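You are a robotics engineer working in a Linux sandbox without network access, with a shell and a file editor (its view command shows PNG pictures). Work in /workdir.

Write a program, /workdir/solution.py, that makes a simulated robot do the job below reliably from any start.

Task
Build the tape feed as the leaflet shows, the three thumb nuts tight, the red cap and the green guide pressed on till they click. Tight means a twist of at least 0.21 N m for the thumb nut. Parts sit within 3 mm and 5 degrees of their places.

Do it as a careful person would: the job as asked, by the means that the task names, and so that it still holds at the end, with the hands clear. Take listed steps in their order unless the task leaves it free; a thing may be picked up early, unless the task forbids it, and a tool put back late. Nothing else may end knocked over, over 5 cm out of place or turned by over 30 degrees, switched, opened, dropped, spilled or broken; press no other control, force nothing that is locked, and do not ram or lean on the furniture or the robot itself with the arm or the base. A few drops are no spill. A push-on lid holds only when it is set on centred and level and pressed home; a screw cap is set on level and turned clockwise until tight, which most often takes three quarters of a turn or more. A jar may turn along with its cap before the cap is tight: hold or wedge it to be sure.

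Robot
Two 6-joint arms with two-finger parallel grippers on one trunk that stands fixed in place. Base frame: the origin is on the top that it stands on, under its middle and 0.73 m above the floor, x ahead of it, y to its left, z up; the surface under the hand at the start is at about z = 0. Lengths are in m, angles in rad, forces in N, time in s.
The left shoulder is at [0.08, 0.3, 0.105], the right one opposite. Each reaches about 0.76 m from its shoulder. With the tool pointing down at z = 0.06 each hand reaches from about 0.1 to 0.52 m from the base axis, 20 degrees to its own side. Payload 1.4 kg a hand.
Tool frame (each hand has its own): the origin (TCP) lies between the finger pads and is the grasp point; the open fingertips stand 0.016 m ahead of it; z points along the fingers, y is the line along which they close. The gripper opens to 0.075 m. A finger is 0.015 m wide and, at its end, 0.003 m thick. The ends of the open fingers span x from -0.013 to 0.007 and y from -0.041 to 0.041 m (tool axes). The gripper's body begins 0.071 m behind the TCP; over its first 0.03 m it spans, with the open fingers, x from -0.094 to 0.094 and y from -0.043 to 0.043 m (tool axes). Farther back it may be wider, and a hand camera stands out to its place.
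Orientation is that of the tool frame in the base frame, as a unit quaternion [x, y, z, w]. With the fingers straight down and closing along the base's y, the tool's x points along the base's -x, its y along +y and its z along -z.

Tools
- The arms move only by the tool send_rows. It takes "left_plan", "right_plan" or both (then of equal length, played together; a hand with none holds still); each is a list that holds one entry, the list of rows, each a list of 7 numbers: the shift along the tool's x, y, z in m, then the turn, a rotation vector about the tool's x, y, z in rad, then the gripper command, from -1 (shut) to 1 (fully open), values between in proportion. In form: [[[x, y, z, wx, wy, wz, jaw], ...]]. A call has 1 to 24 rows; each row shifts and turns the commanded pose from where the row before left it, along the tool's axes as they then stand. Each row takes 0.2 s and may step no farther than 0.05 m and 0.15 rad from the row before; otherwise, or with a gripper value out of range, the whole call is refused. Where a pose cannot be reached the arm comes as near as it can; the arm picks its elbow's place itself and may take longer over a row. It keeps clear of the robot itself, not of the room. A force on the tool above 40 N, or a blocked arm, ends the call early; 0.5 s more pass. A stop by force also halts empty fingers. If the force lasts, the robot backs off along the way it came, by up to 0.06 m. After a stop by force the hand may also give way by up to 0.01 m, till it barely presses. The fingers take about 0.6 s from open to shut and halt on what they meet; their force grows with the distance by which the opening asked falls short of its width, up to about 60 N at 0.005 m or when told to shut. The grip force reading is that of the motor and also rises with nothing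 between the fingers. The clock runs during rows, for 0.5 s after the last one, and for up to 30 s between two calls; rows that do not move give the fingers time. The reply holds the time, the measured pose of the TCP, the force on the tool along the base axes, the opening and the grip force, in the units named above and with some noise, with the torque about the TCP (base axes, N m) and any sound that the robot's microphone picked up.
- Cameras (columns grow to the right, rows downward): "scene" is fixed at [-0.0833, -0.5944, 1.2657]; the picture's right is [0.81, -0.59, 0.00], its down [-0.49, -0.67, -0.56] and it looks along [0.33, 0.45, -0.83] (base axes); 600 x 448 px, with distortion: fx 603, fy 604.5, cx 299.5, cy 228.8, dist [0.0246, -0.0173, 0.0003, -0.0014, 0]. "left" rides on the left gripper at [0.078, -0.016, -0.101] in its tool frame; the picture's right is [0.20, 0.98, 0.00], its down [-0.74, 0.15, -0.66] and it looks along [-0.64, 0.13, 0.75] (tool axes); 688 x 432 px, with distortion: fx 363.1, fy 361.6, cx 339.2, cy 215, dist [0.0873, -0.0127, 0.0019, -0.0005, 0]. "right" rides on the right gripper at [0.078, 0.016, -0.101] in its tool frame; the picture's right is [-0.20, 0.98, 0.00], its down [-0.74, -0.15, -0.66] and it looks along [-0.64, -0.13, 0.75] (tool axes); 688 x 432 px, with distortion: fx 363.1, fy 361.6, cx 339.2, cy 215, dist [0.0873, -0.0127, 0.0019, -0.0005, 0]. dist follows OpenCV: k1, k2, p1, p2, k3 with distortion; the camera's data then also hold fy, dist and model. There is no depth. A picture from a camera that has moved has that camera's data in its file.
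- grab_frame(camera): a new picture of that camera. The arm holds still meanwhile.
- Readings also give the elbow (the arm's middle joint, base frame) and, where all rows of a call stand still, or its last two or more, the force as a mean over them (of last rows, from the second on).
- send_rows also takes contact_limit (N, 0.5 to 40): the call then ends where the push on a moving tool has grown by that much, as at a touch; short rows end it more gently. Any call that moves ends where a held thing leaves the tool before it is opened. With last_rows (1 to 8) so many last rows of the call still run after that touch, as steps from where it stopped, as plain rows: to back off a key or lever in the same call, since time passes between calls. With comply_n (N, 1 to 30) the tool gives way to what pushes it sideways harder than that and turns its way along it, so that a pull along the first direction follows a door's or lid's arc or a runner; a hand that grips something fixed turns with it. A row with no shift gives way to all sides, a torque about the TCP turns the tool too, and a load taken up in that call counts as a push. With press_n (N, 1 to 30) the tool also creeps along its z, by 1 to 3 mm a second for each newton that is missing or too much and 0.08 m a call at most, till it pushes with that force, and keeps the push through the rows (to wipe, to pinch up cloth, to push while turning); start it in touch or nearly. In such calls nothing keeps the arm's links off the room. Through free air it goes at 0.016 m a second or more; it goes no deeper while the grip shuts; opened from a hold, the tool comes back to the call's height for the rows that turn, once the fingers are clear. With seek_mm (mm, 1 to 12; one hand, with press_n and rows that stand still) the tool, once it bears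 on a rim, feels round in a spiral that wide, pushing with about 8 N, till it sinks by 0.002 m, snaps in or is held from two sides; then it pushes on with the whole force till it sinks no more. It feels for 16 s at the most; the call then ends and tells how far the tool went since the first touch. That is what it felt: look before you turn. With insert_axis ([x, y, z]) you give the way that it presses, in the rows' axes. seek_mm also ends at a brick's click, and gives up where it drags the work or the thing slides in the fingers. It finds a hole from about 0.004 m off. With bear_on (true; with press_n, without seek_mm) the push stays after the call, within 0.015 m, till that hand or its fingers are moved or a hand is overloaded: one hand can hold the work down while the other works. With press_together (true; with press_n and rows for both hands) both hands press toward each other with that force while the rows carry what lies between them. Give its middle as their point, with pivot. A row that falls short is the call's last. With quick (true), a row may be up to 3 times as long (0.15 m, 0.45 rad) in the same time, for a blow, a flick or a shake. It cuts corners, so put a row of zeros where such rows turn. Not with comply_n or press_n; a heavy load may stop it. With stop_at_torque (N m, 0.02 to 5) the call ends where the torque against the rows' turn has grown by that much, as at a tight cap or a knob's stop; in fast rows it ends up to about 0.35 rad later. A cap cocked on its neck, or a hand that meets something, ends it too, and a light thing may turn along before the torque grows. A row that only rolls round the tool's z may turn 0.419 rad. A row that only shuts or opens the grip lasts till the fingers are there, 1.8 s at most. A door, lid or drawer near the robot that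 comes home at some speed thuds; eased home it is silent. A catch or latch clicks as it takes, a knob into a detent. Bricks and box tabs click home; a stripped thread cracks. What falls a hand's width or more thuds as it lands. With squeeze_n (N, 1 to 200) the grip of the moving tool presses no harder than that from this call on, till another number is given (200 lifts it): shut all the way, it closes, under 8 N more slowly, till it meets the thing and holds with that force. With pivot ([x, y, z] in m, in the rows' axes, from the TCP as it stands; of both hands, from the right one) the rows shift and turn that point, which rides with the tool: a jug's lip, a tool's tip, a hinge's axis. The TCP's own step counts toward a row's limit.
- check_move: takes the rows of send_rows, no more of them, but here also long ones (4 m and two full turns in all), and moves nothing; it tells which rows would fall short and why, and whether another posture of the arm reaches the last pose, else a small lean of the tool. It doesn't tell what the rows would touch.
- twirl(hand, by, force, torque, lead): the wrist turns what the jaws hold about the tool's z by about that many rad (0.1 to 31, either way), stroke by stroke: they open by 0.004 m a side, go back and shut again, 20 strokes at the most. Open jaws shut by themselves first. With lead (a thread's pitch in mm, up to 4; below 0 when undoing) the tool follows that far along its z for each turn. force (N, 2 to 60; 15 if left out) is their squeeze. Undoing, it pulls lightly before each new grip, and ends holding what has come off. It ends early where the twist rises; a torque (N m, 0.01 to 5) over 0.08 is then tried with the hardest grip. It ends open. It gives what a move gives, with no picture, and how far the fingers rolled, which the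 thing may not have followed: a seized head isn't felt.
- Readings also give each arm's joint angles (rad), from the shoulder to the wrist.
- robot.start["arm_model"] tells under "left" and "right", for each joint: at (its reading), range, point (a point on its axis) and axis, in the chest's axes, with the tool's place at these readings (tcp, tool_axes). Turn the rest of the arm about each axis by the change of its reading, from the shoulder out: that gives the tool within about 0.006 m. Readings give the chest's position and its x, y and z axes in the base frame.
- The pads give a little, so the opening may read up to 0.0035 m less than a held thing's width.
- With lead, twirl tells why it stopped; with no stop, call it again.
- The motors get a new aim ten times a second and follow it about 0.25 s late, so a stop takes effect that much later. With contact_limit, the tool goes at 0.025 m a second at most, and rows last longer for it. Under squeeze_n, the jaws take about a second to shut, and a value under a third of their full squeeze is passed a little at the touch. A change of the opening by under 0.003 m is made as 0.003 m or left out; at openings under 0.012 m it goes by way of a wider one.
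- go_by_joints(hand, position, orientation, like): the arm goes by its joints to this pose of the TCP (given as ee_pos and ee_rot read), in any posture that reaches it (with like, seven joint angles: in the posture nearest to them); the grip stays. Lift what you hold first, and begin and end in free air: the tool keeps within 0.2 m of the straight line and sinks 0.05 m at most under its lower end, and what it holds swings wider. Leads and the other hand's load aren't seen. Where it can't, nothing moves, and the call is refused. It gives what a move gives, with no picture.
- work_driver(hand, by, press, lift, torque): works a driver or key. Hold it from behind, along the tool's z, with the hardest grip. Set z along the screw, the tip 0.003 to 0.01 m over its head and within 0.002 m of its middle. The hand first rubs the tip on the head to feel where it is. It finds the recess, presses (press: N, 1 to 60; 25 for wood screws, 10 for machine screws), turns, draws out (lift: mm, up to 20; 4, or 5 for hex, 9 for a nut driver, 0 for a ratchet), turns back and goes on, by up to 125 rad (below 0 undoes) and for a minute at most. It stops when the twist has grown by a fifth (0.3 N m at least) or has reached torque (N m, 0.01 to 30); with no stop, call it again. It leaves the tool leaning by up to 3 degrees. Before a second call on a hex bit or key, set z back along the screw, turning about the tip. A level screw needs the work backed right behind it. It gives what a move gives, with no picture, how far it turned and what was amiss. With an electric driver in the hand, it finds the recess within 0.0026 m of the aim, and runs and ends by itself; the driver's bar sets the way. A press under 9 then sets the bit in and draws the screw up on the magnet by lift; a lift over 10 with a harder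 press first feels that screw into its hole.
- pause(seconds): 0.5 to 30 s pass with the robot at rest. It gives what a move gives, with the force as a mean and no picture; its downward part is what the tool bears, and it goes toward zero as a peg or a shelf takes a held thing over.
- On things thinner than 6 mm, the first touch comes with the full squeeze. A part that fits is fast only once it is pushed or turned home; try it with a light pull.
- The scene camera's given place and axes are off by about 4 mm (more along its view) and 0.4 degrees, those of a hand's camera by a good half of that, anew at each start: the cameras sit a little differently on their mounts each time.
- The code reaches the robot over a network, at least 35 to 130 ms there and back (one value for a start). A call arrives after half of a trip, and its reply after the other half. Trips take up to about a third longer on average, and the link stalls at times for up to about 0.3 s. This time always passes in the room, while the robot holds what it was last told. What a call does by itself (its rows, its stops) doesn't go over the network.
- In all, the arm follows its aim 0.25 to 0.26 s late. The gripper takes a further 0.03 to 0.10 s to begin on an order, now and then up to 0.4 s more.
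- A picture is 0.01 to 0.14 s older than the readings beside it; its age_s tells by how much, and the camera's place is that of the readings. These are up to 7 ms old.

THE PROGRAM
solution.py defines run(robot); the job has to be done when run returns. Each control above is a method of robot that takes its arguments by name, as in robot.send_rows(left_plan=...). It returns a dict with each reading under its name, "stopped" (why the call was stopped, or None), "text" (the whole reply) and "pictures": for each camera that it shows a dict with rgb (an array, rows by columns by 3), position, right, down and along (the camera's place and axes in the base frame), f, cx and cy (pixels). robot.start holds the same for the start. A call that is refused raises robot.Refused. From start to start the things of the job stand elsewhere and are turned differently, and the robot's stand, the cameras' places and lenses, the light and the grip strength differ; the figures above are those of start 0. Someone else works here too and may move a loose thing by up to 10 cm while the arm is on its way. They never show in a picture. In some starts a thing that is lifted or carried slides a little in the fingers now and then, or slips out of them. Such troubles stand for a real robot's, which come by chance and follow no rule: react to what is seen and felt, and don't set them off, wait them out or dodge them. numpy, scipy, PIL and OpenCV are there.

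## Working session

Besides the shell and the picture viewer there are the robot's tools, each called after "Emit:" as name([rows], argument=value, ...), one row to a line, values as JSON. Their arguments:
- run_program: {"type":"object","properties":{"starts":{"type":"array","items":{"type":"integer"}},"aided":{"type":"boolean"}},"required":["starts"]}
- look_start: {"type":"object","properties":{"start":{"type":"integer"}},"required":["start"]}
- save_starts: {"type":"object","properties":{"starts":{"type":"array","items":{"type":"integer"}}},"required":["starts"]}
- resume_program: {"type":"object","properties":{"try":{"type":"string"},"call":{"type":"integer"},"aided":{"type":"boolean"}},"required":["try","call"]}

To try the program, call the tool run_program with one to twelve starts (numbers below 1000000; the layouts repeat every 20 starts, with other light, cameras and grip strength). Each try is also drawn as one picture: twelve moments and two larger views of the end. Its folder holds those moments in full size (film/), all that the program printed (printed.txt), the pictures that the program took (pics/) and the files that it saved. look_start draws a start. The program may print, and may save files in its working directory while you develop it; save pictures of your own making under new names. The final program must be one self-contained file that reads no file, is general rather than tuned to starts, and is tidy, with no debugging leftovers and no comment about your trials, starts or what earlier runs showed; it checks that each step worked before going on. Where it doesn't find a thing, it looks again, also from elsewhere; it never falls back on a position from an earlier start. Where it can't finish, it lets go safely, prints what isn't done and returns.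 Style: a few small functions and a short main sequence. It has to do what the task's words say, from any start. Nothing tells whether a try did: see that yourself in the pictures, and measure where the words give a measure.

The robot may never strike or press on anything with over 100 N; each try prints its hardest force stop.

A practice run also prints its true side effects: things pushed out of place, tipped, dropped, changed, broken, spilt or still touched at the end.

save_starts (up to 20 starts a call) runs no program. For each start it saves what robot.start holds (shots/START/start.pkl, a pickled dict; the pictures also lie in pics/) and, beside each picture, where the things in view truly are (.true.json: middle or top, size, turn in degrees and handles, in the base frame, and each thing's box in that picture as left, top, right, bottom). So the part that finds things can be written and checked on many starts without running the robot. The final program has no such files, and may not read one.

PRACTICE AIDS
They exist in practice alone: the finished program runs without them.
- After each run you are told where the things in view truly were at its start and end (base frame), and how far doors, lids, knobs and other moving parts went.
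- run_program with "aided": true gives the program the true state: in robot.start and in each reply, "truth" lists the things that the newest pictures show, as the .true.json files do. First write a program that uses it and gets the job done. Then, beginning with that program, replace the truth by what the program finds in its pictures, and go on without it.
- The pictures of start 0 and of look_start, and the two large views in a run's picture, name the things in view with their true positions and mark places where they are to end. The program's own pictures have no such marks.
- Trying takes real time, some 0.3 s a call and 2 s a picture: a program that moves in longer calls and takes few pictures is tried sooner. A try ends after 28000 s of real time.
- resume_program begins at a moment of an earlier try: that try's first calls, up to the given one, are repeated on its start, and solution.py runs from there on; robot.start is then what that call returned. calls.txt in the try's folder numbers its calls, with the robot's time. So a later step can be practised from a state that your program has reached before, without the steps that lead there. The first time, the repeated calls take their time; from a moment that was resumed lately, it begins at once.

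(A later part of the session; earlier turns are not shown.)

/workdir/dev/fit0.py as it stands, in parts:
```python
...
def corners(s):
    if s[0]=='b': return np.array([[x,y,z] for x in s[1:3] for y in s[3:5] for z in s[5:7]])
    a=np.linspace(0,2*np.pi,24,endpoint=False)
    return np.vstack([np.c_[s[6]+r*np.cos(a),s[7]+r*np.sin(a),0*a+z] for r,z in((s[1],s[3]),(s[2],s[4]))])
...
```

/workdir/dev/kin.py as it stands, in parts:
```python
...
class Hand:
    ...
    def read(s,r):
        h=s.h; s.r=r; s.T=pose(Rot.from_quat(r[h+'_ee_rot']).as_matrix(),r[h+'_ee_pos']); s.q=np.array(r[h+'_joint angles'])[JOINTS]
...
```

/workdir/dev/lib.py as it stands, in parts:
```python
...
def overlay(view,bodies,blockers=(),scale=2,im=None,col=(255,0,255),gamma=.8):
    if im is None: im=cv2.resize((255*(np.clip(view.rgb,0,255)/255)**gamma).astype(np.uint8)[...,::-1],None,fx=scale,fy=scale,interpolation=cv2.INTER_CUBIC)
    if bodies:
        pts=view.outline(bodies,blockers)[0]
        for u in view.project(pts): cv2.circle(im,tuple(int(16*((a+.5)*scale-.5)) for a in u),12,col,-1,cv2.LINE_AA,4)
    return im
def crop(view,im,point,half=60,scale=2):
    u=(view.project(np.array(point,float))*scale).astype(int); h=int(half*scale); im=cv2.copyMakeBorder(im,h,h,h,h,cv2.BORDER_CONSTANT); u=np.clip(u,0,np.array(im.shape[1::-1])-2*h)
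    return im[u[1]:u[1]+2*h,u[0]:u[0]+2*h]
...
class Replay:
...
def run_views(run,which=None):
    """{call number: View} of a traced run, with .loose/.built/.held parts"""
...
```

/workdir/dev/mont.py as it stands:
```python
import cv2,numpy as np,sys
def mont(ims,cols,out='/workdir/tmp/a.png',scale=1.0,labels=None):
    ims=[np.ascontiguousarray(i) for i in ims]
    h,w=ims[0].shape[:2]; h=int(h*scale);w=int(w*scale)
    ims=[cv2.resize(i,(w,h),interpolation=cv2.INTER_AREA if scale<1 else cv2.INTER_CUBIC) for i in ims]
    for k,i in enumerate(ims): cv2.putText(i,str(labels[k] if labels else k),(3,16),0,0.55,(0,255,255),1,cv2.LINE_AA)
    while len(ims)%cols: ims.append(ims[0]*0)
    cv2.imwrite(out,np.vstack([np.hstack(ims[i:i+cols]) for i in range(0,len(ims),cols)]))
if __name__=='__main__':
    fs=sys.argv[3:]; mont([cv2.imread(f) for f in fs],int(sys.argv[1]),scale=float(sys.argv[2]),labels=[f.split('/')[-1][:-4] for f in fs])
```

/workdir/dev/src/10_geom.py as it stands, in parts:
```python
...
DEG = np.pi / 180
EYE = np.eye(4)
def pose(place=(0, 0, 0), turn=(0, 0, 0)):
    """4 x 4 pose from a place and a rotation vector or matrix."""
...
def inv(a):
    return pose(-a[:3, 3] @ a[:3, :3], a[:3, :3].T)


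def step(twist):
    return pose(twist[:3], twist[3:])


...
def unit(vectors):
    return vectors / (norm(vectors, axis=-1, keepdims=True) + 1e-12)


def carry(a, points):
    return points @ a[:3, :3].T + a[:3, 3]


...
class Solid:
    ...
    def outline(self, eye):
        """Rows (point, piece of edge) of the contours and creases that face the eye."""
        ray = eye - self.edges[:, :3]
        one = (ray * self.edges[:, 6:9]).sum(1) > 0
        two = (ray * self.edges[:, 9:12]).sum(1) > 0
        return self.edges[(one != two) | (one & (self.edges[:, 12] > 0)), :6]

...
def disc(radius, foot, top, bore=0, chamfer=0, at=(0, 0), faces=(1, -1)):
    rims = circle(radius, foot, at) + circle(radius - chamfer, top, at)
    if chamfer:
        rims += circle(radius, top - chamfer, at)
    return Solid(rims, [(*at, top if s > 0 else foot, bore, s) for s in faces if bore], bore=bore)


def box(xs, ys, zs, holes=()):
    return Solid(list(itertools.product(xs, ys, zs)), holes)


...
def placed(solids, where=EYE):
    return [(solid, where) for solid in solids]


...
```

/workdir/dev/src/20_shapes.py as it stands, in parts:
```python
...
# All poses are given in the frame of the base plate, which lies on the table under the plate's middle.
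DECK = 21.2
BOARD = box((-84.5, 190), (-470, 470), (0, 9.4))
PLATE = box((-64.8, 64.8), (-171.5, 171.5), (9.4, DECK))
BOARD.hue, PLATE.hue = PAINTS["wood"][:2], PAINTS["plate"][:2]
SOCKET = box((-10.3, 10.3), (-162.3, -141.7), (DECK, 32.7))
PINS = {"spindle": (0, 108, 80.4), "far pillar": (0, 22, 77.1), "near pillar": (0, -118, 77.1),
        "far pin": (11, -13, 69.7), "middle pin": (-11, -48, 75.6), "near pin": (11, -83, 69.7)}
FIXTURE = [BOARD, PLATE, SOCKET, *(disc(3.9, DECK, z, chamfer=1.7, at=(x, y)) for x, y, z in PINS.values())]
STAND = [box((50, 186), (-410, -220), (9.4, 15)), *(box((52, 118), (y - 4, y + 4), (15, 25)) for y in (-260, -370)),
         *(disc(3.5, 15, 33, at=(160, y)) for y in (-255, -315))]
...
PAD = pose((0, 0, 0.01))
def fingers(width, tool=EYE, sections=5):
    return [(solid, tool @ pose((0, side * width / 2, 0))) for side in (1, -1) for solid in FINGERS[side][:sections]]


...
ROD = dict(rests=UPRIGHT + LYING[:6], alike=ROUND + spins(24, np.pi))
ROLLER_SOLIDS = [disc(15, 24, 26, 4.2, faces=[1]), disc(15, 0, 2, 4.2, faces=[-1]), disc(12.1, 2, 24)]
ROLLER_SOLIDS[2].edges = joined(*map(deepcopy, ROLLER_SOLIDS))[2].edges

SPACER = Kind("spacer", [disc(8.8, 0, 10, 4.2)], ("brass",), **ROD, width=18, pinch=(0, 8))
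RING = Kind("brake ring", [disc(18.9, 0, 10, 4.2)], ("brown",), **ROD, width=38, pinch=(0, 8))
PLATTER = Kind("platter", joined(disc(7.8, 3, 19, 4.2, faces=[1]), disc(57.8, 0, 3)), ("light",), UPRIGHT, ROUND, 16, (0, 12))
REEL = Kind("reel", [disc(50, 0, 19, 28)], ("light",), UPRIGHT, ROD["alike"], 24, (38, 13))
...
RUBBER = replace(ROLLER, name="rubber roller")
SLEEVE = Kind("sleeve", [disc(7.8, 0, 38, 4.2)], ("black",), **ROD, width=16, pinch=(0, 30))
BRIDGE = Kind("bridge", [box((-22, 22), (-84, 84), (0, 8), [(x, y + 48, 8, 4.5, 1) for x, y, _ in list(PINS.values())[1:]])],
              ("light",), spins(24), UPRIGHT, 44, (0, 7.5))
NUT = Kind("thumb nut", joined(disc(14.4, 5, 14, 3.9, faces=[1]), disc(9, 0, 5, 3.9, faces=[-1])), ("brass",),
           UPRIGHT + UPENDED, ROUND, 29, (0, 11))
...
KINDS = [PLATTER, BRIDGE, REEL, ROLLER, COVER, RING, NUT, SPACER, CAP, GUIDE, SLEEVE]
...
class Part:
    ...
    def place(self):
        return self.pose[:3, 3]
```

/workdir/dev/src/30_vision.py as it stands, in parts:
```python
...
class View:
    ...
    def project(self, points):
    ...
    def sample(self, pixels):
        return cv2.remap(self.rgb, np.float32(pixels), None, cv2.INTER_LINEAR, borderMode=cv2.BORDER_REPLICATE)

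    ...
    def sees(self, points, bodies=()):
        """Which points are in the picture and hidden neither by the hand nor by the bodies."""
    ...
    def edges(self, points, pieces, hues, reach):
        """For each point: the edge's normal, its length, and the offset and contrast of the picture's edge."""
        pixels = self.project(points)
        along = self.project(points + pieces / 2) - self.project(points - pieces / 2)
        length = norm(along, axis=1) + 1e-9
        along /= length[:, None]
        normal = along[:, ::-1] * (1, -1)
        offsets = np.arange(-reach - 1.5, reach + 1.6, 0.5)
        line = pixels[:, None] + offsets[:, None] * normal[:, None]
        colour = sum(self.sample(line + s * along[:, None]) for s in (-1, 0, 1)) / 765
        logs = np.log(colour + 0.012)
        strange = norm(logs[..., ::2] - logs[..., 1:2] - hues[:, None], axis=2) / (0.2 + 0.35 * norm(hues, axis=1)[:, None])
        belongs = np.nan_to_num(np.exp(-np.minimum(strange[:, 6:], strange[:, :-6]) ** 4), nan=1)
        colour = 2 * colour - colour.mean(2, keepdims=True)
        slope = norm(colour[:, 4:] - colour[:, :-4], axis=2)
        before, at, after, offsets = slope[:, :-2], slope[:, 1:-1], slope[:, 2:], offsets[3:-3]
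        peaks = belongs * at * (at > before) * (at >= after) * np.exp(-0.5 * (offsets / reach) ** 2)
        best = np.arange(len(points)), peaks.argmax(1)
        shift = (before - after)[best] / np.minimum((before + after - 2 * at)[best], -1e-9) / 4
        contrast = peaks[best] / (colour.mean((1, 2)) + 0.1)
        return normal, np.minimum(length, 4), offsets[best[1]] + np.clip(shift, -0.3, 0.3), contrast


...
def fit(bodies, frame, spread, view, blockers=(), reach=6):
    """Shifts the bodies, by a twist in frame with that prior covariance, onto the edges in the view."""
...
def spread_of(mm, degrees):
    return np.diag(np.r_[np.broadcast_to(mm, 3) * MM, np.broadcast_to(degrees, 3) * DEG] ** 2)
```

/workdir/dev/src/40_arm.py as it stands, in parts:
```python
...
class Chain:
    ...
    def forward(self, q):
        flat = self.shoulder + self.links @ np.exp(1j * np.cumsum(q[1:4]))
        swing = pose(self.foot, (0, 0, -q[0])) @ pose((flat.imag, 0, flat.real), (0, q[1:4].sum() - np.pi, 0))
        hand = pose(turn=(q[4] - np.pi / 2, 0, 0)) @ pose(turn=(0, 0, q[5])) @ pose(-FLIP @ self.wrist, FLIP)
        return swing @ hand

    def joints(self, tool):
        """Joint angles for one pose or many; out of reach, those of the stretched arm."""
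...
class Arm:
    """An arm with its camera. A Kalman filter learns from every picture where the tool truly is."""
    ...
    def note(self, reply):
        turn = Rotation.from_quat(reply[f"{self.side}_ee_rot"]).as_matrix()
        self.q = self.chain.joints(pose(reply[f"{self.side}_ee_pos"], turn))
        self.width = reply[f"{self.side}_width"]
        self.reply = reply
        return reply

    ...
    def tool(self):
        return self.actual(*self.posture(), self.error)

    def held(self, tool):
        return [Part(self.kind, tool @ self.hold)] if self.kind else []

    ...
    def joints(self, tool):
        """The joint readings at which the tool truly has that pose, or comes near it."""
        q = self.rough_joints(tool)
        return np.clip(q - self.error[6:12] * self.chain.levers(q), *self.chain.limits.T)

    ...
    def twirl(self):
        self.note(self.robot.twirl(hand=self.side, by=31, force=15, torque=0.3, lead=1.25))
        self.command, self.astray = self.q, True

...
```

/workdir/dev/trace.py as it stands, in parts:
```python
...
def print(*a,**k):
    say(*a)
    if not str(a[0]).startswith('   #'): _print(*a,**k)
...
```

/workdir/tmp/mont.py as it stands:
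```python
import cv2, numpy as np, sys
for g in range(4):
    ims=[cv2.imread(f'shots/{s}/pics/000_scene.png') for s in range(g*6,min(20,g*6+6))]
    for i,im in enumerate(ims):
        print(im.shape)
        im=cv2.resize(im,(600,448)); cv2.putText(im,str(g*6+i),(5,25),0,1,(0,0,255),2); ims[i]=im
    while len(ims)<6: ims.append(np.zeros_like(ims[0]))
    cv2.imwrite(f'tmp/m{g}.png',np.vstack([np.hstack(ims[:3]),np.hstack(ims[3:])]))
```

View /workdir/tmp/a.png

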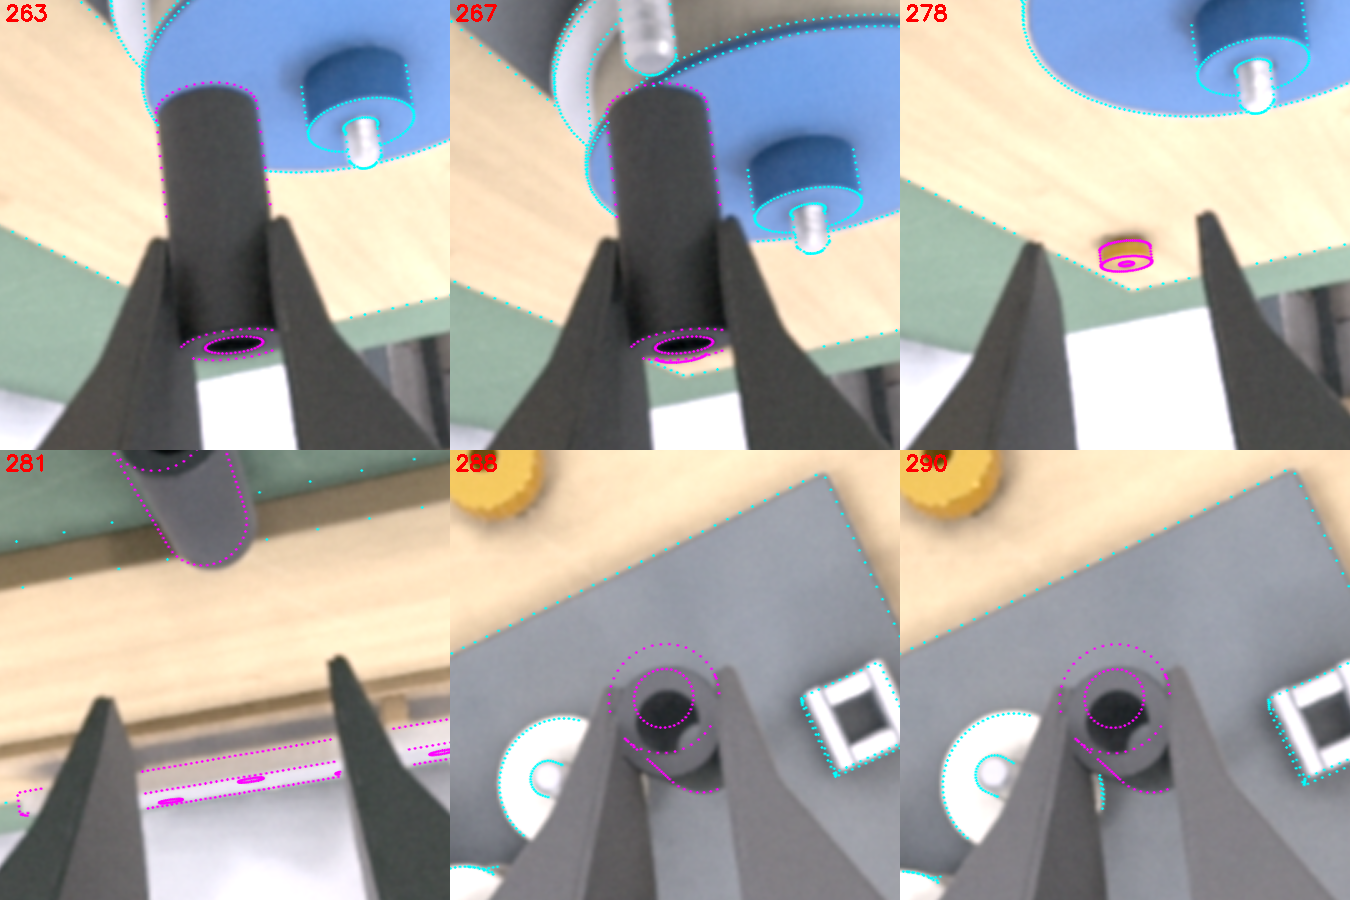

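```bash
cd /workdir; cat > solution.py <<'E'
import numpy as np
def show(robot,r):
    t=r['text']; print(r['t'],r['left_ee_pos'],r['left_joint angles'],r['left_width'],r['left_torque'],t[t.find('chest axes'):].split('\n')[1:])
    g=robot.grab_frame(camera='left')
    print([ (x['name'],{k:v for k,v in x.items() if k not in('name','box','size')}) for x in g.get('truth',[]) if 'nut' in x['name']])
def run(robot):
    for i in range(5):
        r=robot.twirl(hand='left',by=31,force=15,torque=0.3,lead=1.25); show(robot,r)
        if r['stopped']: break
E
```

```text
(no output)
```

Emit:
resume_program(try="013_start0", call=369, aided=true)

```text
start 0: the program ran to its end; ended at 1172 s after 10 calls; force stops 0; side effects: tf bridge is still touched; picture: runs/014_start0/film.png
truly, at the start (base frame, m): brake ring middle [0.475, 0.297, 0.014], turned -73.0 degrees; reel platter middle [0.32, 0.415, 0.019], turned -90.0 degrees; small tape reel middle [0.362, 0.579, 0.019], turned -178.0 degrees; reel cover middle [0.465, 0.415, 0.024], turned -90.0 degrees; brass spacer middle [0.446, -0.04, 0.014], turned 127.0 degrees; guide roller middle [0.481, -0.354, 0.014], turned -169.0 degrees; brass spacer middle [0.488, 0.249, 0.014], turned -165.0 degrees; brass spacer middle [0.435, 0.115, 0.014], turned 95.0 degrees; guide roller middle [0.252, -0.081, 0.022], turned -139.0 degrees; pillar sleeve middle [0.224, -0.153, 0.007], turned -90.0 degrees; pillar sleeve middle [0.473, -0.116, 0.034], turned -153.0 degrees; roller bridge middle [0.42, -0.17, 0.029], turned -90.0 degrees; thumb nut middle [0.445, 0.055, 0.016], turned 163.0 degrees; thumb nut middle [0.496, 0.103, 0.016], turned 152.0 degrees; thumb nut middle [0.484, 0.515, 0.016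], turned -12.0 degrees; oil cap middle [0.325, -0.286, 0.017], turned 46.0 degrees
truly, at the end (base frame, m): reel platter middle [0.335, 0.253, 0.041], turned -119.0 degrees; small tape reel middle [0.335, 0.254, 0.044], turned 129.0 degrees; reel cover middle [0.335, 0.254, 0.056], turned -138.0 degrees; rubber roller middle [0.325, 0.098, 0.044], turned 107.0 degrees; guide roller middle [0.346, 0.132, 0.045], turned -151.0 degrees; pillar sleeve middle [0.326, 0.051, 0.028], turned -141.0 degrees; roller bridge middle [0.334, 0.096, 0.062], turned -90.0 degrees; thumb nut middle [0.44, 0.278, 0.024], turned 106.0 degrees; thumb nut middle [0.496, 0.103, 0.016], turned 152.0 degrees; thumb nut middle [0.335, 0.167, 0.074], turned 22.0 degrees; oil cap middle [0.325, -0.286, 0.017], turned 46.0 degrees; tape guide middle [0.38, -0.309, 0.018], turned 179.0 degrees; tape feed base middle [0.335, 0.145, 0.044], turned -90.0 degrees; tape feed board middle [0.388, 0.145, 0.014], turned -90.0 degrees; tape feed leaflet middle [0.633, 0.145, 0.133], turned -90.0 degrees
923.7 [0.3368, 0.1704, 0.0837] [0.593, 0.155, 0.0, 1.826, 1.192, 1.592, -1.566] 0.0749 [-0.01, 0.03, 0.05] ['fingers rolled: 6.283', 'strokes: 4']
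[('thumb nut', {'centre': [0.44, 0.278, 0.024], 'yaw': 106.0, 'tilt': 90, 'foot_top_z': [0.006, 0.041]}), ('thumb nut', {'centre': [0.496, 0.103, 0.016], 'yaw': 152.0, 'tilt': 0, 'foot_top_z': [0.009, 0.023]}), ('thumb nut', {'centre': [0.335, 0.167, 0.078], 'yaw': 62.0, 'tilt': 0, 'foot_top_z': [0.071, 0.085]})]
991.5 [0.3376, 0.1707, 0.084] [0.592, 0.171, 0.0, 1.808, 1.199, 1.592, -1.52] 0.0745 [0.04, 0.02, 0.05] ['fingers rolled: 6.283', 'strokes: 3']
[('thumb nut', {'centre': [0.44, 0.278, 0.024], 'yaw': 106.0, 'tilt': 90, 'foot_top_z': [0.006, 0.041]}), ('thumb nut', {'centre': [0.496, 0.103, 0.016], 'yaw': 152.0, 'tilt': 0, 'foot_top_z': [0.009, 0.023]}), ('thumb nut', {'centre': [0.335, 0.167, 0.077], 'yaw': 70.0, 'tilt': 0, 'foot_top_z': [0.07, 0.084]})]
1055.6 [0.3312, 0.175, 0.084] [0.586, 0.075, 0.0, 1.915, 1.206, 1.611, -2.047] 0.0749 [-0.06, 0.04, -0.02] ['fingers rolled: 3.334', 'strokes: 3']
[('thumb nut', {'centre': [0.44, 0.278, 0.024], 'yaw': 106.0, 'tilt': 90, 'foot_top_z': [0.006, 0.041]}), ('thumb nut', {'centre': [0.496, 0.103, 0.016], 'yaw': 152.0, 'tilt': 0, 'foot_top_z': [0.009, 0.023]}), ('thumb nut', {'centre': [0.335, 0.167, 0.076], 'yaw': -117.0, 'tilt': 0, 'foot_top_z': [0.069, 0.083]})]
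1127.9 [0.335, 0.1696, 0.0845] [0.607, 0.159, 0.0, 1.822, 1.215, 1.606, -1.639] 0.0749 [0.01, 0.02, 0.02] ['fingers rolled: 9.076', 'strokes: 4']
[('thumb nut', {'centre': [0.44, 0.278, 0.024], 'yaw': 106.0, 'tilt': 90, 'foot_top_z': [0.006, 0.041]}), ('thumb nut', {'centre': [0.496, 0.103, 0.016], 'yaw': 152.0, 'tilt': 0, 'foot_top_z': [0.009, 0.023]}), ('thumb nut', {'centre': [0.335, 0.167, 0.075], 'yaw': 96.0, 'tilt': 0, 'foot_top_z': [0.068, 0.082]})]
1172.4 [0.3599, 0.1847, 0.0809] [0.307, 0.222, 0.0, 1.737, 1.155, 1.705, 1.258] 0.0007 [-0.02, -0.03, -0.02] ['fingers rolled: 0.0', 'strokes: 0', 'stopped: the grip shut on nothing']
[('thumb nut', {'centre': [0.44, 0.278, 0.024], 'yaw': 106.0, 'tilt': 90, 'foot_top_z': [0.006, 0.041]}), ('thumb nut', {'centre': [0.496, 0.103, 0.016], 'yaw': 152.0, 'tilt': 0, 'foot_top_z': [0.009, 0.023]}), ('thumb nut', {'centre': [0.335, 0.167, 0.074], 'yaw': 22.0, 'tilt': 0, 'foot_top_z': [0.067, 0.081]})]
```

```bash
cd /workdir/dev; cat > t15.py <<'E'
from lib import *
run='/workdir/runs/013_start0'
rb=Replay(run); arms={h:Arm(rb,h) for h in('left','right')}
T={h:a.chain.forward(a.q) for h,a in arms.items()}
for i,(name,kw,r) in enumerate(rb.log):
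    if name=='grab_frame' or isinstance(r,str): continue
    s=''
    for h,a in arms.items():
        a.note(r)
        if name=='go_by_joints' and kw['hand']==h: T[h]=pose(kw['position'],Rotation.from_quat(kw['orientation']).as_matrix())
        elif name=='send_rows' and h+'_plan' in kw:
            for row in kw[h+'_plan'][0]: T[h]=T[h]@step(np.array(row[:6]))
        act=kw.get('hand')==h or h+'_plan' in kw
        s+=(' *' if act else '  ')+str(np.round((a.chain.joints(T[h])-a.q)*1000).astype(int)).ljust(34)
    if name!='send_rows' or i%4==0 or r['stopped']: print(i+1,name[:5],s)
E
python3 t15.py | head -120
```

```text
1 go_by  *[-1  0  0  0  0 -1]                 [ 1  0  1  0  0 -1]               
3 go_by   [ -1   5   0   0 -14  -1]          *[ 1  0  1  0  0 -1]               
5 send_  *[ 2 -4  2 -2 -5  8]                 [ 0 -6  0  0  3 -2]               
9 send_  *[ 3 -4 -6  3  1  2]                 [ 0 -7  1  0  3 -2]               
13 send_  *[-5  1 -3  1  4 -9]                 [ 0 -5 -1  2  3 -2]               
17 send_  *[-1  4 -3  0  6 -4]                 [ 0 -5  0  1  3 -2]               
37 send_  *[ -1 -10 -23  16   0   2]           [  1   5 -13   8   2   2]         
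45 send_  *[-3  5  4 -3 -5 -2]                 [  1   7 -15  10   2   2]         
53 send_  *[-1 13 -1 -1  4  1]                 [  0   6 -14   9   2   2]         
61 send_  *[-1 -2  2 -3  2 -1]                 [  2   7 -15  10   2   4]         
65 send_  *[-3  5  8 -9 -6  1]                 [  2   7 -14   9   2   3]         
69 send_  *[ -6 -11  11  -5 -11   3]           [  2   7 -13   9   2   4]         
77 send_   [ -7  -4   6  -4 -10  -1]          *[  4  11 -11   5  -1   1]         
81 send_   [ -7  -4   6  -4 -10  -1]          *[  2   5 -21  12   1   2]         
85 send_   [ -6  -4   6  -5 -10   0]          *[  2   5 -23  12   2   5]         
89 send_   [ -7  -5   8  -5 -10  -2]          *[ 2 -7  1 -2  3  4]               
93 send_   [ -8  -5   9  -5 -10  -2]          *[-2 -6 -2 -3  7 -7]               
97 send_  *[-1 -1  3 -9 -3 -3]                 [-1 -2 -4 -1 11 -8]               
101 send_  *[ -2 -14 -11   4  -3   1]           [ -2  -3  -4  -3   9 -10]         
109 send_  *[-1 -1 -3 -3 -5 -4]                 [-2  1 -8  1  9 -7]               
113 send_  *[ -4 -10  -8   3  -2   1]           [-2  1 -7  0  9 -7]               
117 send_  *[ -2   0   8 -10  -4   1]           [-3  1 -7  0  9 -8]               
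121 send_  *[  4  -6 -21   4  -7   4]           [-3  1 -8  0  9 -7]               
125 send_  *[ 2 -8 -3 -6 -4  1]                 [-3  1 -7 -1  9 -7]               
129 send_  *[-2 -6  0 -4 -6  1]                 [-2  2 -7 -1  9 -7]               
133 send_  *[ 1 10  0 -3 -6  1]                 [-2  2 -7 -1  9 -7]               
137 send_  *[  2   5  11 -11  -3  -1]           [-2  2 -6 -2  9 -7]               
141 send_  *[ 4 -1  5 -7 -4  7]                 [ -3   5 -11   2   7  -5]         
145 send_  *[  2 -17  -7  -4  -3   6]           [ -3   5 -11   2   7  -5]         
153 send_  *[-2 -6 -3 -8 -7  1]                 [ -3   5 -10   1   7  -5]         
157 send_  *[ -4  10   7 -12 -11  -2]           [ -3   5 -10   0   7  -5]         
165 send_  *[ 0  9  1 -5 -2  2]                 [ -4   6 -11   1   5  -6]         
169 send_  *[-2 -1  3 -4 -8 -2]                 [ -4   5 -10   1   5  -6]         
173 send_  *[-3 -3 -4 -4 -5  2]                 [ -4   5 -10   1   5  -6]         
177 send_  *[ -2   6   8 -13  -7  -2]           [-4  5 -8  0  5 -6]               
181 send_  *[  3   5  -4  -4 -11   7]           [-4  4 -8 -1  5 -6]               
185 send_   [  3   6  -3  -4 -11   7]          *[  3  -2 -10   6   0   4]         
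189 send_   [ 4  5 -2 -3 -9  7]                *[ 3  3 -6 10 -1  2]               
193 send_   [ 4  4 -1 -4 -9  7]                *[  3 -10 -13  10   3   5]         
197 send_   [ 4  3  1 -5 -9  7]                *[  3   1 -10   3   4   2]         
200 send_   [ 4  3  2 -6 -9  9]                *[   3    7 -178  175   -3    8]   
201 send_   [ 4  3  2 -6 -9  9]                *[   5   11 -182  181    0    9]   
205 go_by   [ 4  3  2 -6 -9  9]                *[-2 -7  3 -1 -1 -4]               
209 send_  *[ -2   2 -11   4   9   0]           [  2 -12   4  -3   9  -2]         
213 send_  *[ -7   0 -19   8   3  -6]           [  2 -12   4  -2   9  -2]         
217 send_  *[ -6  10 -13   5   6  -3]           [  1 -11   4  -3   9  -2]         
221 send_  *[ -5  -1 -14   6  -6  -5]           [  0 -11   2  -2   7  -3]         
225 send_  *[ -4  -1 -22   7  -4  -2]           [  1 -10   2  -2   7  -3]         
229 send_  *[ -5   7 -20   8  -4  -5]           [  1 -10   2  -2   7  -3]         
237 send_   [  5  -2  -1  -6 -17  12]          *[ 0  2 -1  0 -1  2]               
241 send_   [  6  -2  -2  -6 -15  13]          *[  2 -13   3  -4   4   4]         
245 send_   [  6  -1  -3  -6 -15  13]          *[-2 -1 -1 -9 -1 -2]               
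249 send_   [  6  -1  -3  -6 -15  13]          *[ 2 -4  0 -5  6  0]               
253 send_   [  6   1  -5  -3 -15  12]          *[-2  9  7 -7 -4 -1]               
261 send_   [  5   2  -5  -4 -15  12]          *[ -1 -13 -13  10  -1  -3]         
265 send_   [  6   2  -5  -4 -15  13]          *[ -1 -12   4  -1   2  -2]         
269 send_   [  6   2  -5  -5 -15  12]          *[-2 -6 -2 -2  0 -1]               
273 send_   [  6   2  -4  -5 -15  12]          *[-2 -3 19 -8 -1 -1]               
274 send_   [  5   2  -4  -6 -15  14]          *[   2    4 -230  278    3   -2]   
277 send_   [  5   3  -5  -5 -15  12]          *[   4  248 -667  483    5   -3]   
279 go_by   [  5   3  -5  -5 -15  12]          *[ -1   8 -10   6   0  -2]         
285 send_   [  5   4  -6  -3 -15  14]          *[  0  -7 -10   6  -5   1]         
289 send_   [  5   5  -7  -3 -15  12]          *[-3  1  2 -1 -7  3]               
293 send_   [  5   4  -6  -3 -15  14]          *[ 2 21  8 -3 21 -5]               
297 send_   [  5   4  -6  -3 -15  14]          *[ 31 -38 -70  62  11  44]         
299 go_by   [  5   4  -6  -3 -15  14]          *[ 0  8 -5 -1  1 -3]               
305 send_   [  5   4  -6  -3 -15  14]          *[-1 -2  2 -1  0  4]               
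309 send_   [  5   4  -6  -3 -15  14]          *[  0   0 -16   5  -3  -7]         
313 send_   [  5   4  -6  -3 -15  14]          *[  1 -10 -11  -3   4   0]         
317 send_   [  5   4  -5  -4 -15  14]          *[  0 -16  -3  -6   3   0]         
321 send_   [  5   4  -5  -4 -15  14]          *[ -1 -14  -1 -10   5   2]         
325 send_   [  5   4  -5  -4 -15  14]          *[ -4 -12  -2   9   3 -10]         
333 send_  *[-10  11 -52  25   4  -2]           [ -4 -11  -3   7   5  -8]         
337 send_  *[ -9  -4 -61  24   2  -1]           [ -3 -10  -3   7   5  -8]         
341 send_  *[ -5  10 -35   8  -7   0]           [ -4 -10  -4   8   5  -8]         
345 send_  *[ -1   6 -32   8  -7   0]           [ -4 -10  -4   7   5  -8]         
349 send_  *[ -4  12 -24  -3 -10   6]           [-3 -9 -4  7  5 -8]               
350 twirl  *[  20   32  -67   24    5 -154]     [-4 -8 -6  7  3 -9]               
354 go_by  *[ 1 -2  5  0 -1 -2]                 [-4 -8 -6  7  3 -9]               
357 send_  *[-1 -3 -2  2  1  4]                 [-4 -8 -6  7  3 -9]               
361 send_  *[ 8 -8  5 -6  0  3]                 [-4 -7 -6  6  3 -9]               
365 send_  *[ 4 -5 -4  2  1  7]                 [-4 -7 -6  6  3 -9]               
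369 twirl  *[-277   25  -53   11   14 2968]     [-4 -6 -5  5  3 -8]               
373 go_by  *[ 4 -1  1 -2  3  3]                 [-4 -6 -5  5  3 -8]               
```

```bash
cd /workdir/dev; cat > ba4.py <<'E'
# shape BA from traced runs: per view pose, per part instance pose, per solid dims, edge bias
from lib import *
import scipy.sparse as sp, scipy.sparse.linalg as spl
runs=[glob.glob('/workdir/runs/'+a+'*')[0] for a in sys.argv[1:]]
names={}
for k in KINDS:
    for i,s in enumerate(k.solids): names[id(s)]='%s%d'%(k.name,i)
for n,s in zip(['board','plate','socket',*PINS],FIXTURE): names[id(s)]=n
P={}; prior={}
def par(key,sd):
    if key not in P: P[key]=len(P); prior[key]=sd
    return P[key]
views=[]
for run in runs:
    for n,v in run_views(run).items():
        v.run=run; v.items=[]
        for grp,parts in(('l',v.loose),('b',v.built),('h',v.held)):
            for p in parts:
                if grp=='h' and norm(p.place-v.tool[:3,3])>.06: grp='b'
                if os.environ.get('BAD') and p.kind.name in os.environ['BAD'] and grp=='b': continue
                key=(run,grp,p.kind.name,n if grp=='h' else tuple(np.round(p.place*1000/6).astype(int)) )
                v.items.append((key,p,grp))
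        v.rgb=v.rgb.astype(np.float16); views.append(v)
x={}; base={}
def val(key): return x.get(key,0.)
def dims(s,p,pieces):
    """motions of local points for each dimension"""
    lo,hi=s.corners.min(0),s.corners.max(0); nm=names[id(s)]; out={}
    t=np.clip((p[:,2]-lo[2])/(hi[2]-lo[2]),0,1); Z=np.array([0,0,1.])
    out[nm,'top']=t[:,None]*Z; out[nm,'foot']=(1-t)[:,None]*Z
    c=(lo+hi)/2
    if len(s.corners)>8:
        r=(p-c)*(1,1,0); rr=norm(r,axis=1); hole=rr<(s.bore+3e-4); small=(rr<(hi[0]-c[0])-1e-3)&~hole
        out[nm,'r']=unit(r)*(~hole&~small)[:,None]; out[nm,'bore']=unit(r)*hole[:,None]; out[nm,'rtop']=unit(r)*small[:,None]
        if nm in PINS: out[nm,'x']=np.tile([1.,0,0],(len(p),1)); out[nm,'y']=np.tile([0,1.,0],(len(p),1))
    else:
        for a,l in((0,'x'),(1,'y')):
            e=np.eye(3)[a]; out[nm,l+'+']=(p[:,a]>hi[a]-1e-5)[:,None]*e; out[nm,l+'-']=(p[:,a]<lo[a]+1e-5)[:,None]*e
    return {k:m for k,m in out.items() if m.any()}
for it,reach in enumerate((5,4,3,2,2)):
    rows=[];cols=[];vals=[];res=[];wts=[];R=0; cnt={}
    for vi,v in enumerate(views):
        rgb=v.rgb; v.rgb=rgb.astype(np.float32)
        if not hasattr(v,'cam0'): v.cam0,v.tool0=v.camera,v.tool
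        D=v.tool0@step(np.array([val(('v',vi,j)) for j in range(6)]))@inv(v.tool0); v.camera=D@v.cam0; v.hand=fingers(v.width,D@v.tool0); tool=D@v.tool0
        bodies=[(s,EYE,None,None) for s in FIXTURE]
        for key,p,grp in v.items:
            b=base.setdefault(key,p.pose); fr=pose(b[:3,3]); M=fr@step(np.array([val((key,j)) for j in range(6)]))@inv(fr)
            bodies+=[(s,M@b@p.kind.foot,key,grp) for s in p.kind.solids]
        allb=[(s,w) for s,w,_,_ in bodies]
        for s,w,key,grp in bodies:
            if key and grp=='h' and os.environ.get('NOHELD'): continue
            e=s.outline(carry(inv(w),v.camera[:3,3])); pts=carry(w,e[:,:3]); ok=v.sees(pts,allb)
            if ok.sum()<4: continue
            e=e[ok]; dm=dims(s,e[:,:3],e[:,3:]); loc=e[:,:3]+sum(m*val(k) for k,m in dm.items()); pts=carry(w,loc)
            n,L,off,con=v.edges(pts,e[:,3:]@w[:3,:3].T,np.tile(s.hue,(len(e),1)),reach); px=v.project(pts)
            a,b=(v.sample((px+(off[:,None]+d)*n)[None])[0].mean(1) for d in(2.5,-2.5)); pol=(a-b)/(a+b+1)
            def sl(m): return ((v.project(pts+m*1e-5)-px)*n).sum(1)/1e-5
            J={par(k,.001 if k[0] not in('plate',) else .0003):sl(m@w[:3,:3].T) for k,m in dm.items()}
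            for k in dm: cnt[k]=cnt.get(k,0)+1
            for j in range(6):
                d=np.eye(6)[j]; m=d[:3]@tool[:3,:3].T+np.cross(tool[:3,:3]@d[3:],pts-tool[:3,3]); J[par(('v',vi,j),.001 if j<3 else .004)]=-sl(m)
                if key:
                    m=d[:3]+np.cross(d[3:],pts-base[key][:3,3]); lev=abs(abs(base[key][2,2])-1)<1e-3
                    sd={'l':[.003,.003,.0005,.01,.01,.1] if lev else [.003,.003,.001,.03,.03,.1],'b':[.0003,.0003,.0002,.005,.005,.01],'h':[.002]*3+[.03]*3}[grp]
                    if 'reel' in key[2]: sd=[.003,.003]+sd[2:]
                    J[par((key,j),sd[j])]=sl(m)
            J[par('bias',1)]=pol; off=off-val('bias')*pol
            wt=L*np.clip(con/.3-.15,0,1)/6/(1+(off/(.4*reach))**2)**2*(.3 if names[id(s)]=='board' else 1)
            for c,sv in J.items(): rows.append(np.arange(R,R+len(off))); cols.append(np.full(len(off),c)); vals.append(sv)
            R+=len(off); res.append(off); wts.append(wt)
        v.rgb=rgb
    A=sp.csr_matrix((np.concatenate(vals),(np.concatenate(rows),np.concatenate(cols))),(R,len(P))); r=np.concatenate(res); W=np.concatenate(wts)*4
    pr=np.array([1/prior[k]**2 for k in P]); cur=np.array([val(k) for k in P]); N=(A.T@sp.diags(W)@A).toarray()+np.diag(pr)
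    d=np.linalg.solve(N,A.T@(W*r)-pr*cur); x=dict(zip(P,cur+d)); print(it,'rms',np.sqrt(W@r**2/W.sum()),'bias',x['bias'])
sd=np.sqrt(np.diag(np.linalg.inv(N))); last=None
for k in sorted((k for k in P if isinstance(k[0],str) and len(k)==2 and k!='bias')):
    if sd[P[k]]<.0004: print(('\n'+k[0]+': ' if k[0]!=last else '')+'%s %+.2f(%.2f)'%(k[1],x[k]*1000,sd[P[k]]*1000),end='  '); last=k[0]
print()
E
export OMP_NUM_THREADS=1 OPENBLAS_NUM_THREADS=1; time BAD="sleeve thumb nut" python3 ba4.py 013
```

```text
0 rms 0.7438253586349453 bias -0.0007120978859850573
1 rms 0.46305169399937235 bias -0.0642226791537394
2 rms 0.3584592614818348 bias -0.14133380168722942
3 rms 0.2723828459289742 bias -0.22151288041448647
4 rms 0.262051446924207 bias -0.288840916387207

board: foot +0.86(0.17)  top -0.43(0.12)  x+ -0.05(0.14)  x- +0.12(0.09)  y+ +0.09(0.39)  
brake ring0: bore +0.28(0.04)  foot +0.13(0.32)  r +0.09(0.03)  top -0.65(0.30)  
bridge0: foot -0.73(0.21)  top -0.82(0.20)  x+ -0.14(0.03)  x- -0.17(0.03)  y+ +0.33(0.06)  y- +0.49(0.06)  
cover0: bore +0.03(0.04)  r -0.02(0.02)  top +0.08(0.20)  
cover1: foot +1.99(0.20)  r -0.06(0.03)  top -0.18(0.20)  
far pillar: foot +0.19(0.16)  r +0.06(0.01)  rtop +0.55(0.12)  top -0.20(0.12)  x +0.05(0.07)  y -0.17(0.08)  
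far pin: r +0.07(0.02)  rtop +0.36(0.14)  top +0.07(0.13)  x +0.04(0.07)  y -0.09(0.08)  
green guide0: x- +0.33(0.38)  
green guide2: x+ +0.03(0.40)  x- -0.47(0.39)  
green guide3: x+ +0.53(0.39)  x- +0.09(0.39)  
guide roller0: bore +0.26(0.02)  foot +0.10(0.15)  r -0.07(0.01)  top +0.41(0.14)  
guide roller1: foot +1.19(0.15)  r +0.06(0.02)  top -0.56(0.15)  
guide roller2: r +0.35(0.03)  
middle pin: foot +0.28(0.31)  r +0.10(0.02)  rtop +0.45(0.14)  top +0.08(0.12)  x +0.08(0.07)  y -0.03(0.08)  
near pillar: foot +0.12(0.14)  r +0.06(0.01)  rtop +0.43(0.11)  top -0.16(0.11)  x +0.14(0.07)  y -0.06(0.08)  
near pin: foot +0.07(0.22)  r +0.07(0.02)  rtop +0.23(0.15)  top +0.09(0.12)  x +0.09(0.08)  y -0.05(0.08)  
plate: foot +1.33(0.18)  top -0.62(0.10)  x+ -0.10(0.08)  x- -0.11(0.08)  y+ +0.03(0.11)  y- -0.25(0.10)  
platter0: bore +0.29(0.05)  r -0.06(0.04)  top -0.19(0.20)  
platter1: foot +2.31(0.19)  r +0.22(0.03)  top -0.66(0.19)  
red cap0: r -0.03(0.15)  
reel0: bore +1.09(0.05)  foot -0.22(0.22)  r -0.02(0.05)  top -0.46(0.22)  
sleeve0: bore +0.30(0.03)  r +0.10(0.02)  top -0.01(0.40)  
socket: foot -0.10(0.16)  top -0.23(0.12)  x+ +0.05(0.09)  x- +0.03(0.08)  y+ -0.01(0.10)  y- -0.06(0.11)  
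spacer0: bore +0.25(0.02)  foot +0.35(0.16)  r +0.07(0.01)  top +0.29(0.15)  
spindle: foot +0.16(0.15)  r +0.07(0.01)  rtop +0.55(0.16)  top -0.25(0.14)  x +0.08(0.07)  y -0.17(0.10)  
thumb nut0: bore +0.32(0.03)  foot +0.35(0.25)  r +0.05(0.02)  top -0.43(0.25)  
real	0m38.732s
user	0m38.223s
sys	0m0.352s
```

```bash
cd /workdir/dev; python3 - <<'E'
import re
p='src/20_shapes.py'; s=open(p).read()
s=s.replace('DECK = 21.2','DECK = 21').replace('(0, 9.4))','(0, 9.2))').replace('(9.4, DECK)','(9.2, DECK)').replace('(9.4, 15)','(9.2, 15)').replace('(DECK, 32.7)','(DECK, 32.6)')
s=s.replace('(0, 108, 80.4)','(0, 108, 80.3)').replace('22, 77.1','22, 77').replace('-118, 77.1','-118, 77').replace('69.7','69.9').replace('75.6','75.8')
s=s.replace('disc(3.9, DECK, z, chamfer=1.7','disc(3.97, DECK, z, chamfer=1.3')
s=s.replace('[disc(15, 24, 26, 4.2, faces=[1]), disc(15, 0, 2, 4.2, faces=[-1]), disc(12.1, 2, 24)]','[disc(14.95, 24, 26, 4.45, faces=[1]), disc(14.95, 0, 2, 4.45, faces=[-1]), disc(12.45, 2, 24)]')
s=s.replace('disc(8.8, 0, 10, 4.2)','disc(8.88, 0, 10, 4.45)').replace('disc(18.9, 0, 10, 4.2)','disc(19, 0, 10, 4.45)').replace('disc(7.8, 3, 19, 4.2','disc(7.8, 3, 19, 4.45').replace('disc(57.8, 0, 3)','disc(58, 0, 3)')
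s=s.replace('disc(7.8, 0, 38, 4.2)','disc(7.9, 0, 38, 4.45)').replace('disc(14.4, 5, 14, 3.9','disc(14.45, 5, 14, 4.2').replace('disc(9, 0, 5, 3.9','disc(9, 0, 5, 4.2').replace('box((-22, 22), (-84, 84)','box((-22, 22), (-83.9, 84.1)').replace('(-83.9, 84.1)','(-84, 84)')
open(p,'w').write(s)
p='src/30_vision.py'; s=open(p).read()
s=s.replace("""        return normal, np.minimum(length, 4), offsets[best[1]] + np.clip(shift, -0.3, 0.3), contrast
""","""        bleed = 0.35 * np.tanh((logs[:, 6:] - logs[:, :-6]).mean(2)[best] / 2)       # light spills into the dark side
        return normal, np.minimum(length, 4), offsets[best[1]] + np.clip(shift, -0.3, 0.3) + bleed, contrast
""")
open(p,'w').write(s)
E
cat > t16.py <<'E'
from lib import *
V=run_views('/workdir/runs/013_start0',[257,263,267,147,149,192,195,339,344]); ims=[]
for n in (263,267,192,195,339,344,147):
    v=V[n]; p=v.held[0]; fr=v.tool@PAD
    for sp in (spread_of((1,.3,.8),(1,3,1)),spread_of((5,.5,5),(1,10,1))):
        m=fit(p.bodies,fr,sp,v); print(n,p.kind.name,m.shift[:3]*1000,m.shift[3:]/DEG,'sd',np.sqrt(m.spread.diagonal())*np.r_[[1000]*3,[1/DEG]*3],round(m.support,2))
    q=Part(p.kind,fr@step(m.shift)@inv(fr)@p.pose); print('   foot',(q.pose@q.kind.foot)[:3,3]*1000,(p.pose@q.kind.foot)[:3,3]*1000)
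    if n in(267,195,344,147):
        ims.append(crop(v,overlay(v,q.bodies,scale=5,gamma=.7),(v.tool@pose((0,0,.018)))[:3,3],70,5))
v=V[257]; p=[p for p in v.loose if p.kind is SLEEVE and p.place[0]>.1][0]; print(p.place)
ims[1]=crop(v,overlay(v,p.bodies+placed(STAND),scale=5,gamma=.7),p.place,70,5)
cv2.imwrite('../tmp/a.png',np.vstack([np.hstack(ims[:2]),np.hstack(ims[2:])]))
E
python3 t16.py
```

```text
263 sleeve [-0.14  0.01  0.09] [ 0.08  0.1  -0.06] sd [0.48 0.17 0.58 0.69 0.95 0.87] 0.72
263 sleeve [-0.74 -0.1   0.81] [ 0.11 -0.05 -0.07] sd [0.8  0.23 1.01 0.71 0.93 0.87] 0.77
   foot [  4.22  24.3  104.81] [  3.78  23.28 105.05]
267 sleeve [-0.32 -0.03  0.27] [ 0.06 -0.09 -0.04] sd [0.4  0.18 0.53 0.7  0.77 0.87] 0.72
267 sleeve [-0.8  -0.14  0.94] [ 0.06  0.23 -0.04] sd [0.57 0.21 0.78 0.7  0.82 0.87] 0.77
   foot [ 1.15 24.46 83.46] [ 0.7  23.46 83.78]
192 rubber roller [ 0.34 -0.02 -0.87] [ 0.52 -0.13  0.1 ] sd [0.3  0.12 0.45 0.54 0.54 0.97] 0.8
192 rubber roller [ 1.03  0.15 -1.88] [0.57 0.02 0.09] sd [0.36 0.14 0.53 0.52 0.56 0.98] 0.89
   foot [-12.66 -47.08 102.12] [-12.26 -47.59 100.06]
195 rubber roller [ 0.36 -0.02 -0.95] [ 0.52 -0.23  0.1 ] sd [0.3  0.12 0.46 0.54 0.54 0.97] 0.78
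195 rubber roller [ 1.08  0.18 -2.04] [ 0.58 -0.12  0.1 ] sd [0.35 0.13 0.53 0.52 0.55 0.98] 0.88
   foot [-12.59 -48.29  84.28] [-12.21 -48.78  82.06]
339 thumb nut [-0.    0.08 -0.17] [-0.11 -0.21 -0.04] sd [0.44 0.15 0.62 0.86 1.04 0.99] 0.67
339 thumb nut [ 1.44 -0.   -2.22] [-0.02  1.52  0.  ] sd [0.89 0.23 1.21 0.83 1.35 0.99] 0.73
   foot [ -7.09 107.33  99.18] [ -6.23 108.9   97.03]
344 thumb nut [-0.01  0.08 -0.13] [-0.03  0.   -0.04] sd [0.45 0.16 0.64 0.87 1.03 0.99] 0.59
344 thumb nut [ 1.91 -0.06 -2.85] [0.09 2.35 0.02] sd [1.06 0.24 1.41 0.82 1.54 0.99] 0.63
   foot [ -1.21 106.77  89.48] [ -0.12 108.82  86.62]
147 reel [-0.09  0.04  0.19] [-0.21 -0.54 -0.1 ] sd [0.57 0.17 0.6  0.45 0.53 0.78] 0.28
147 reel [ 0.3   0.69 -2.33] [-1.19  0.71 -0.11] sd [0.73 0.24 0.8  0.5  0.65 0.9 ] 0.3
   foot [  0.84 112.51 102.45] [  1.92 112.67 100.89]
[ 0.14 -0.26  0.03]
```

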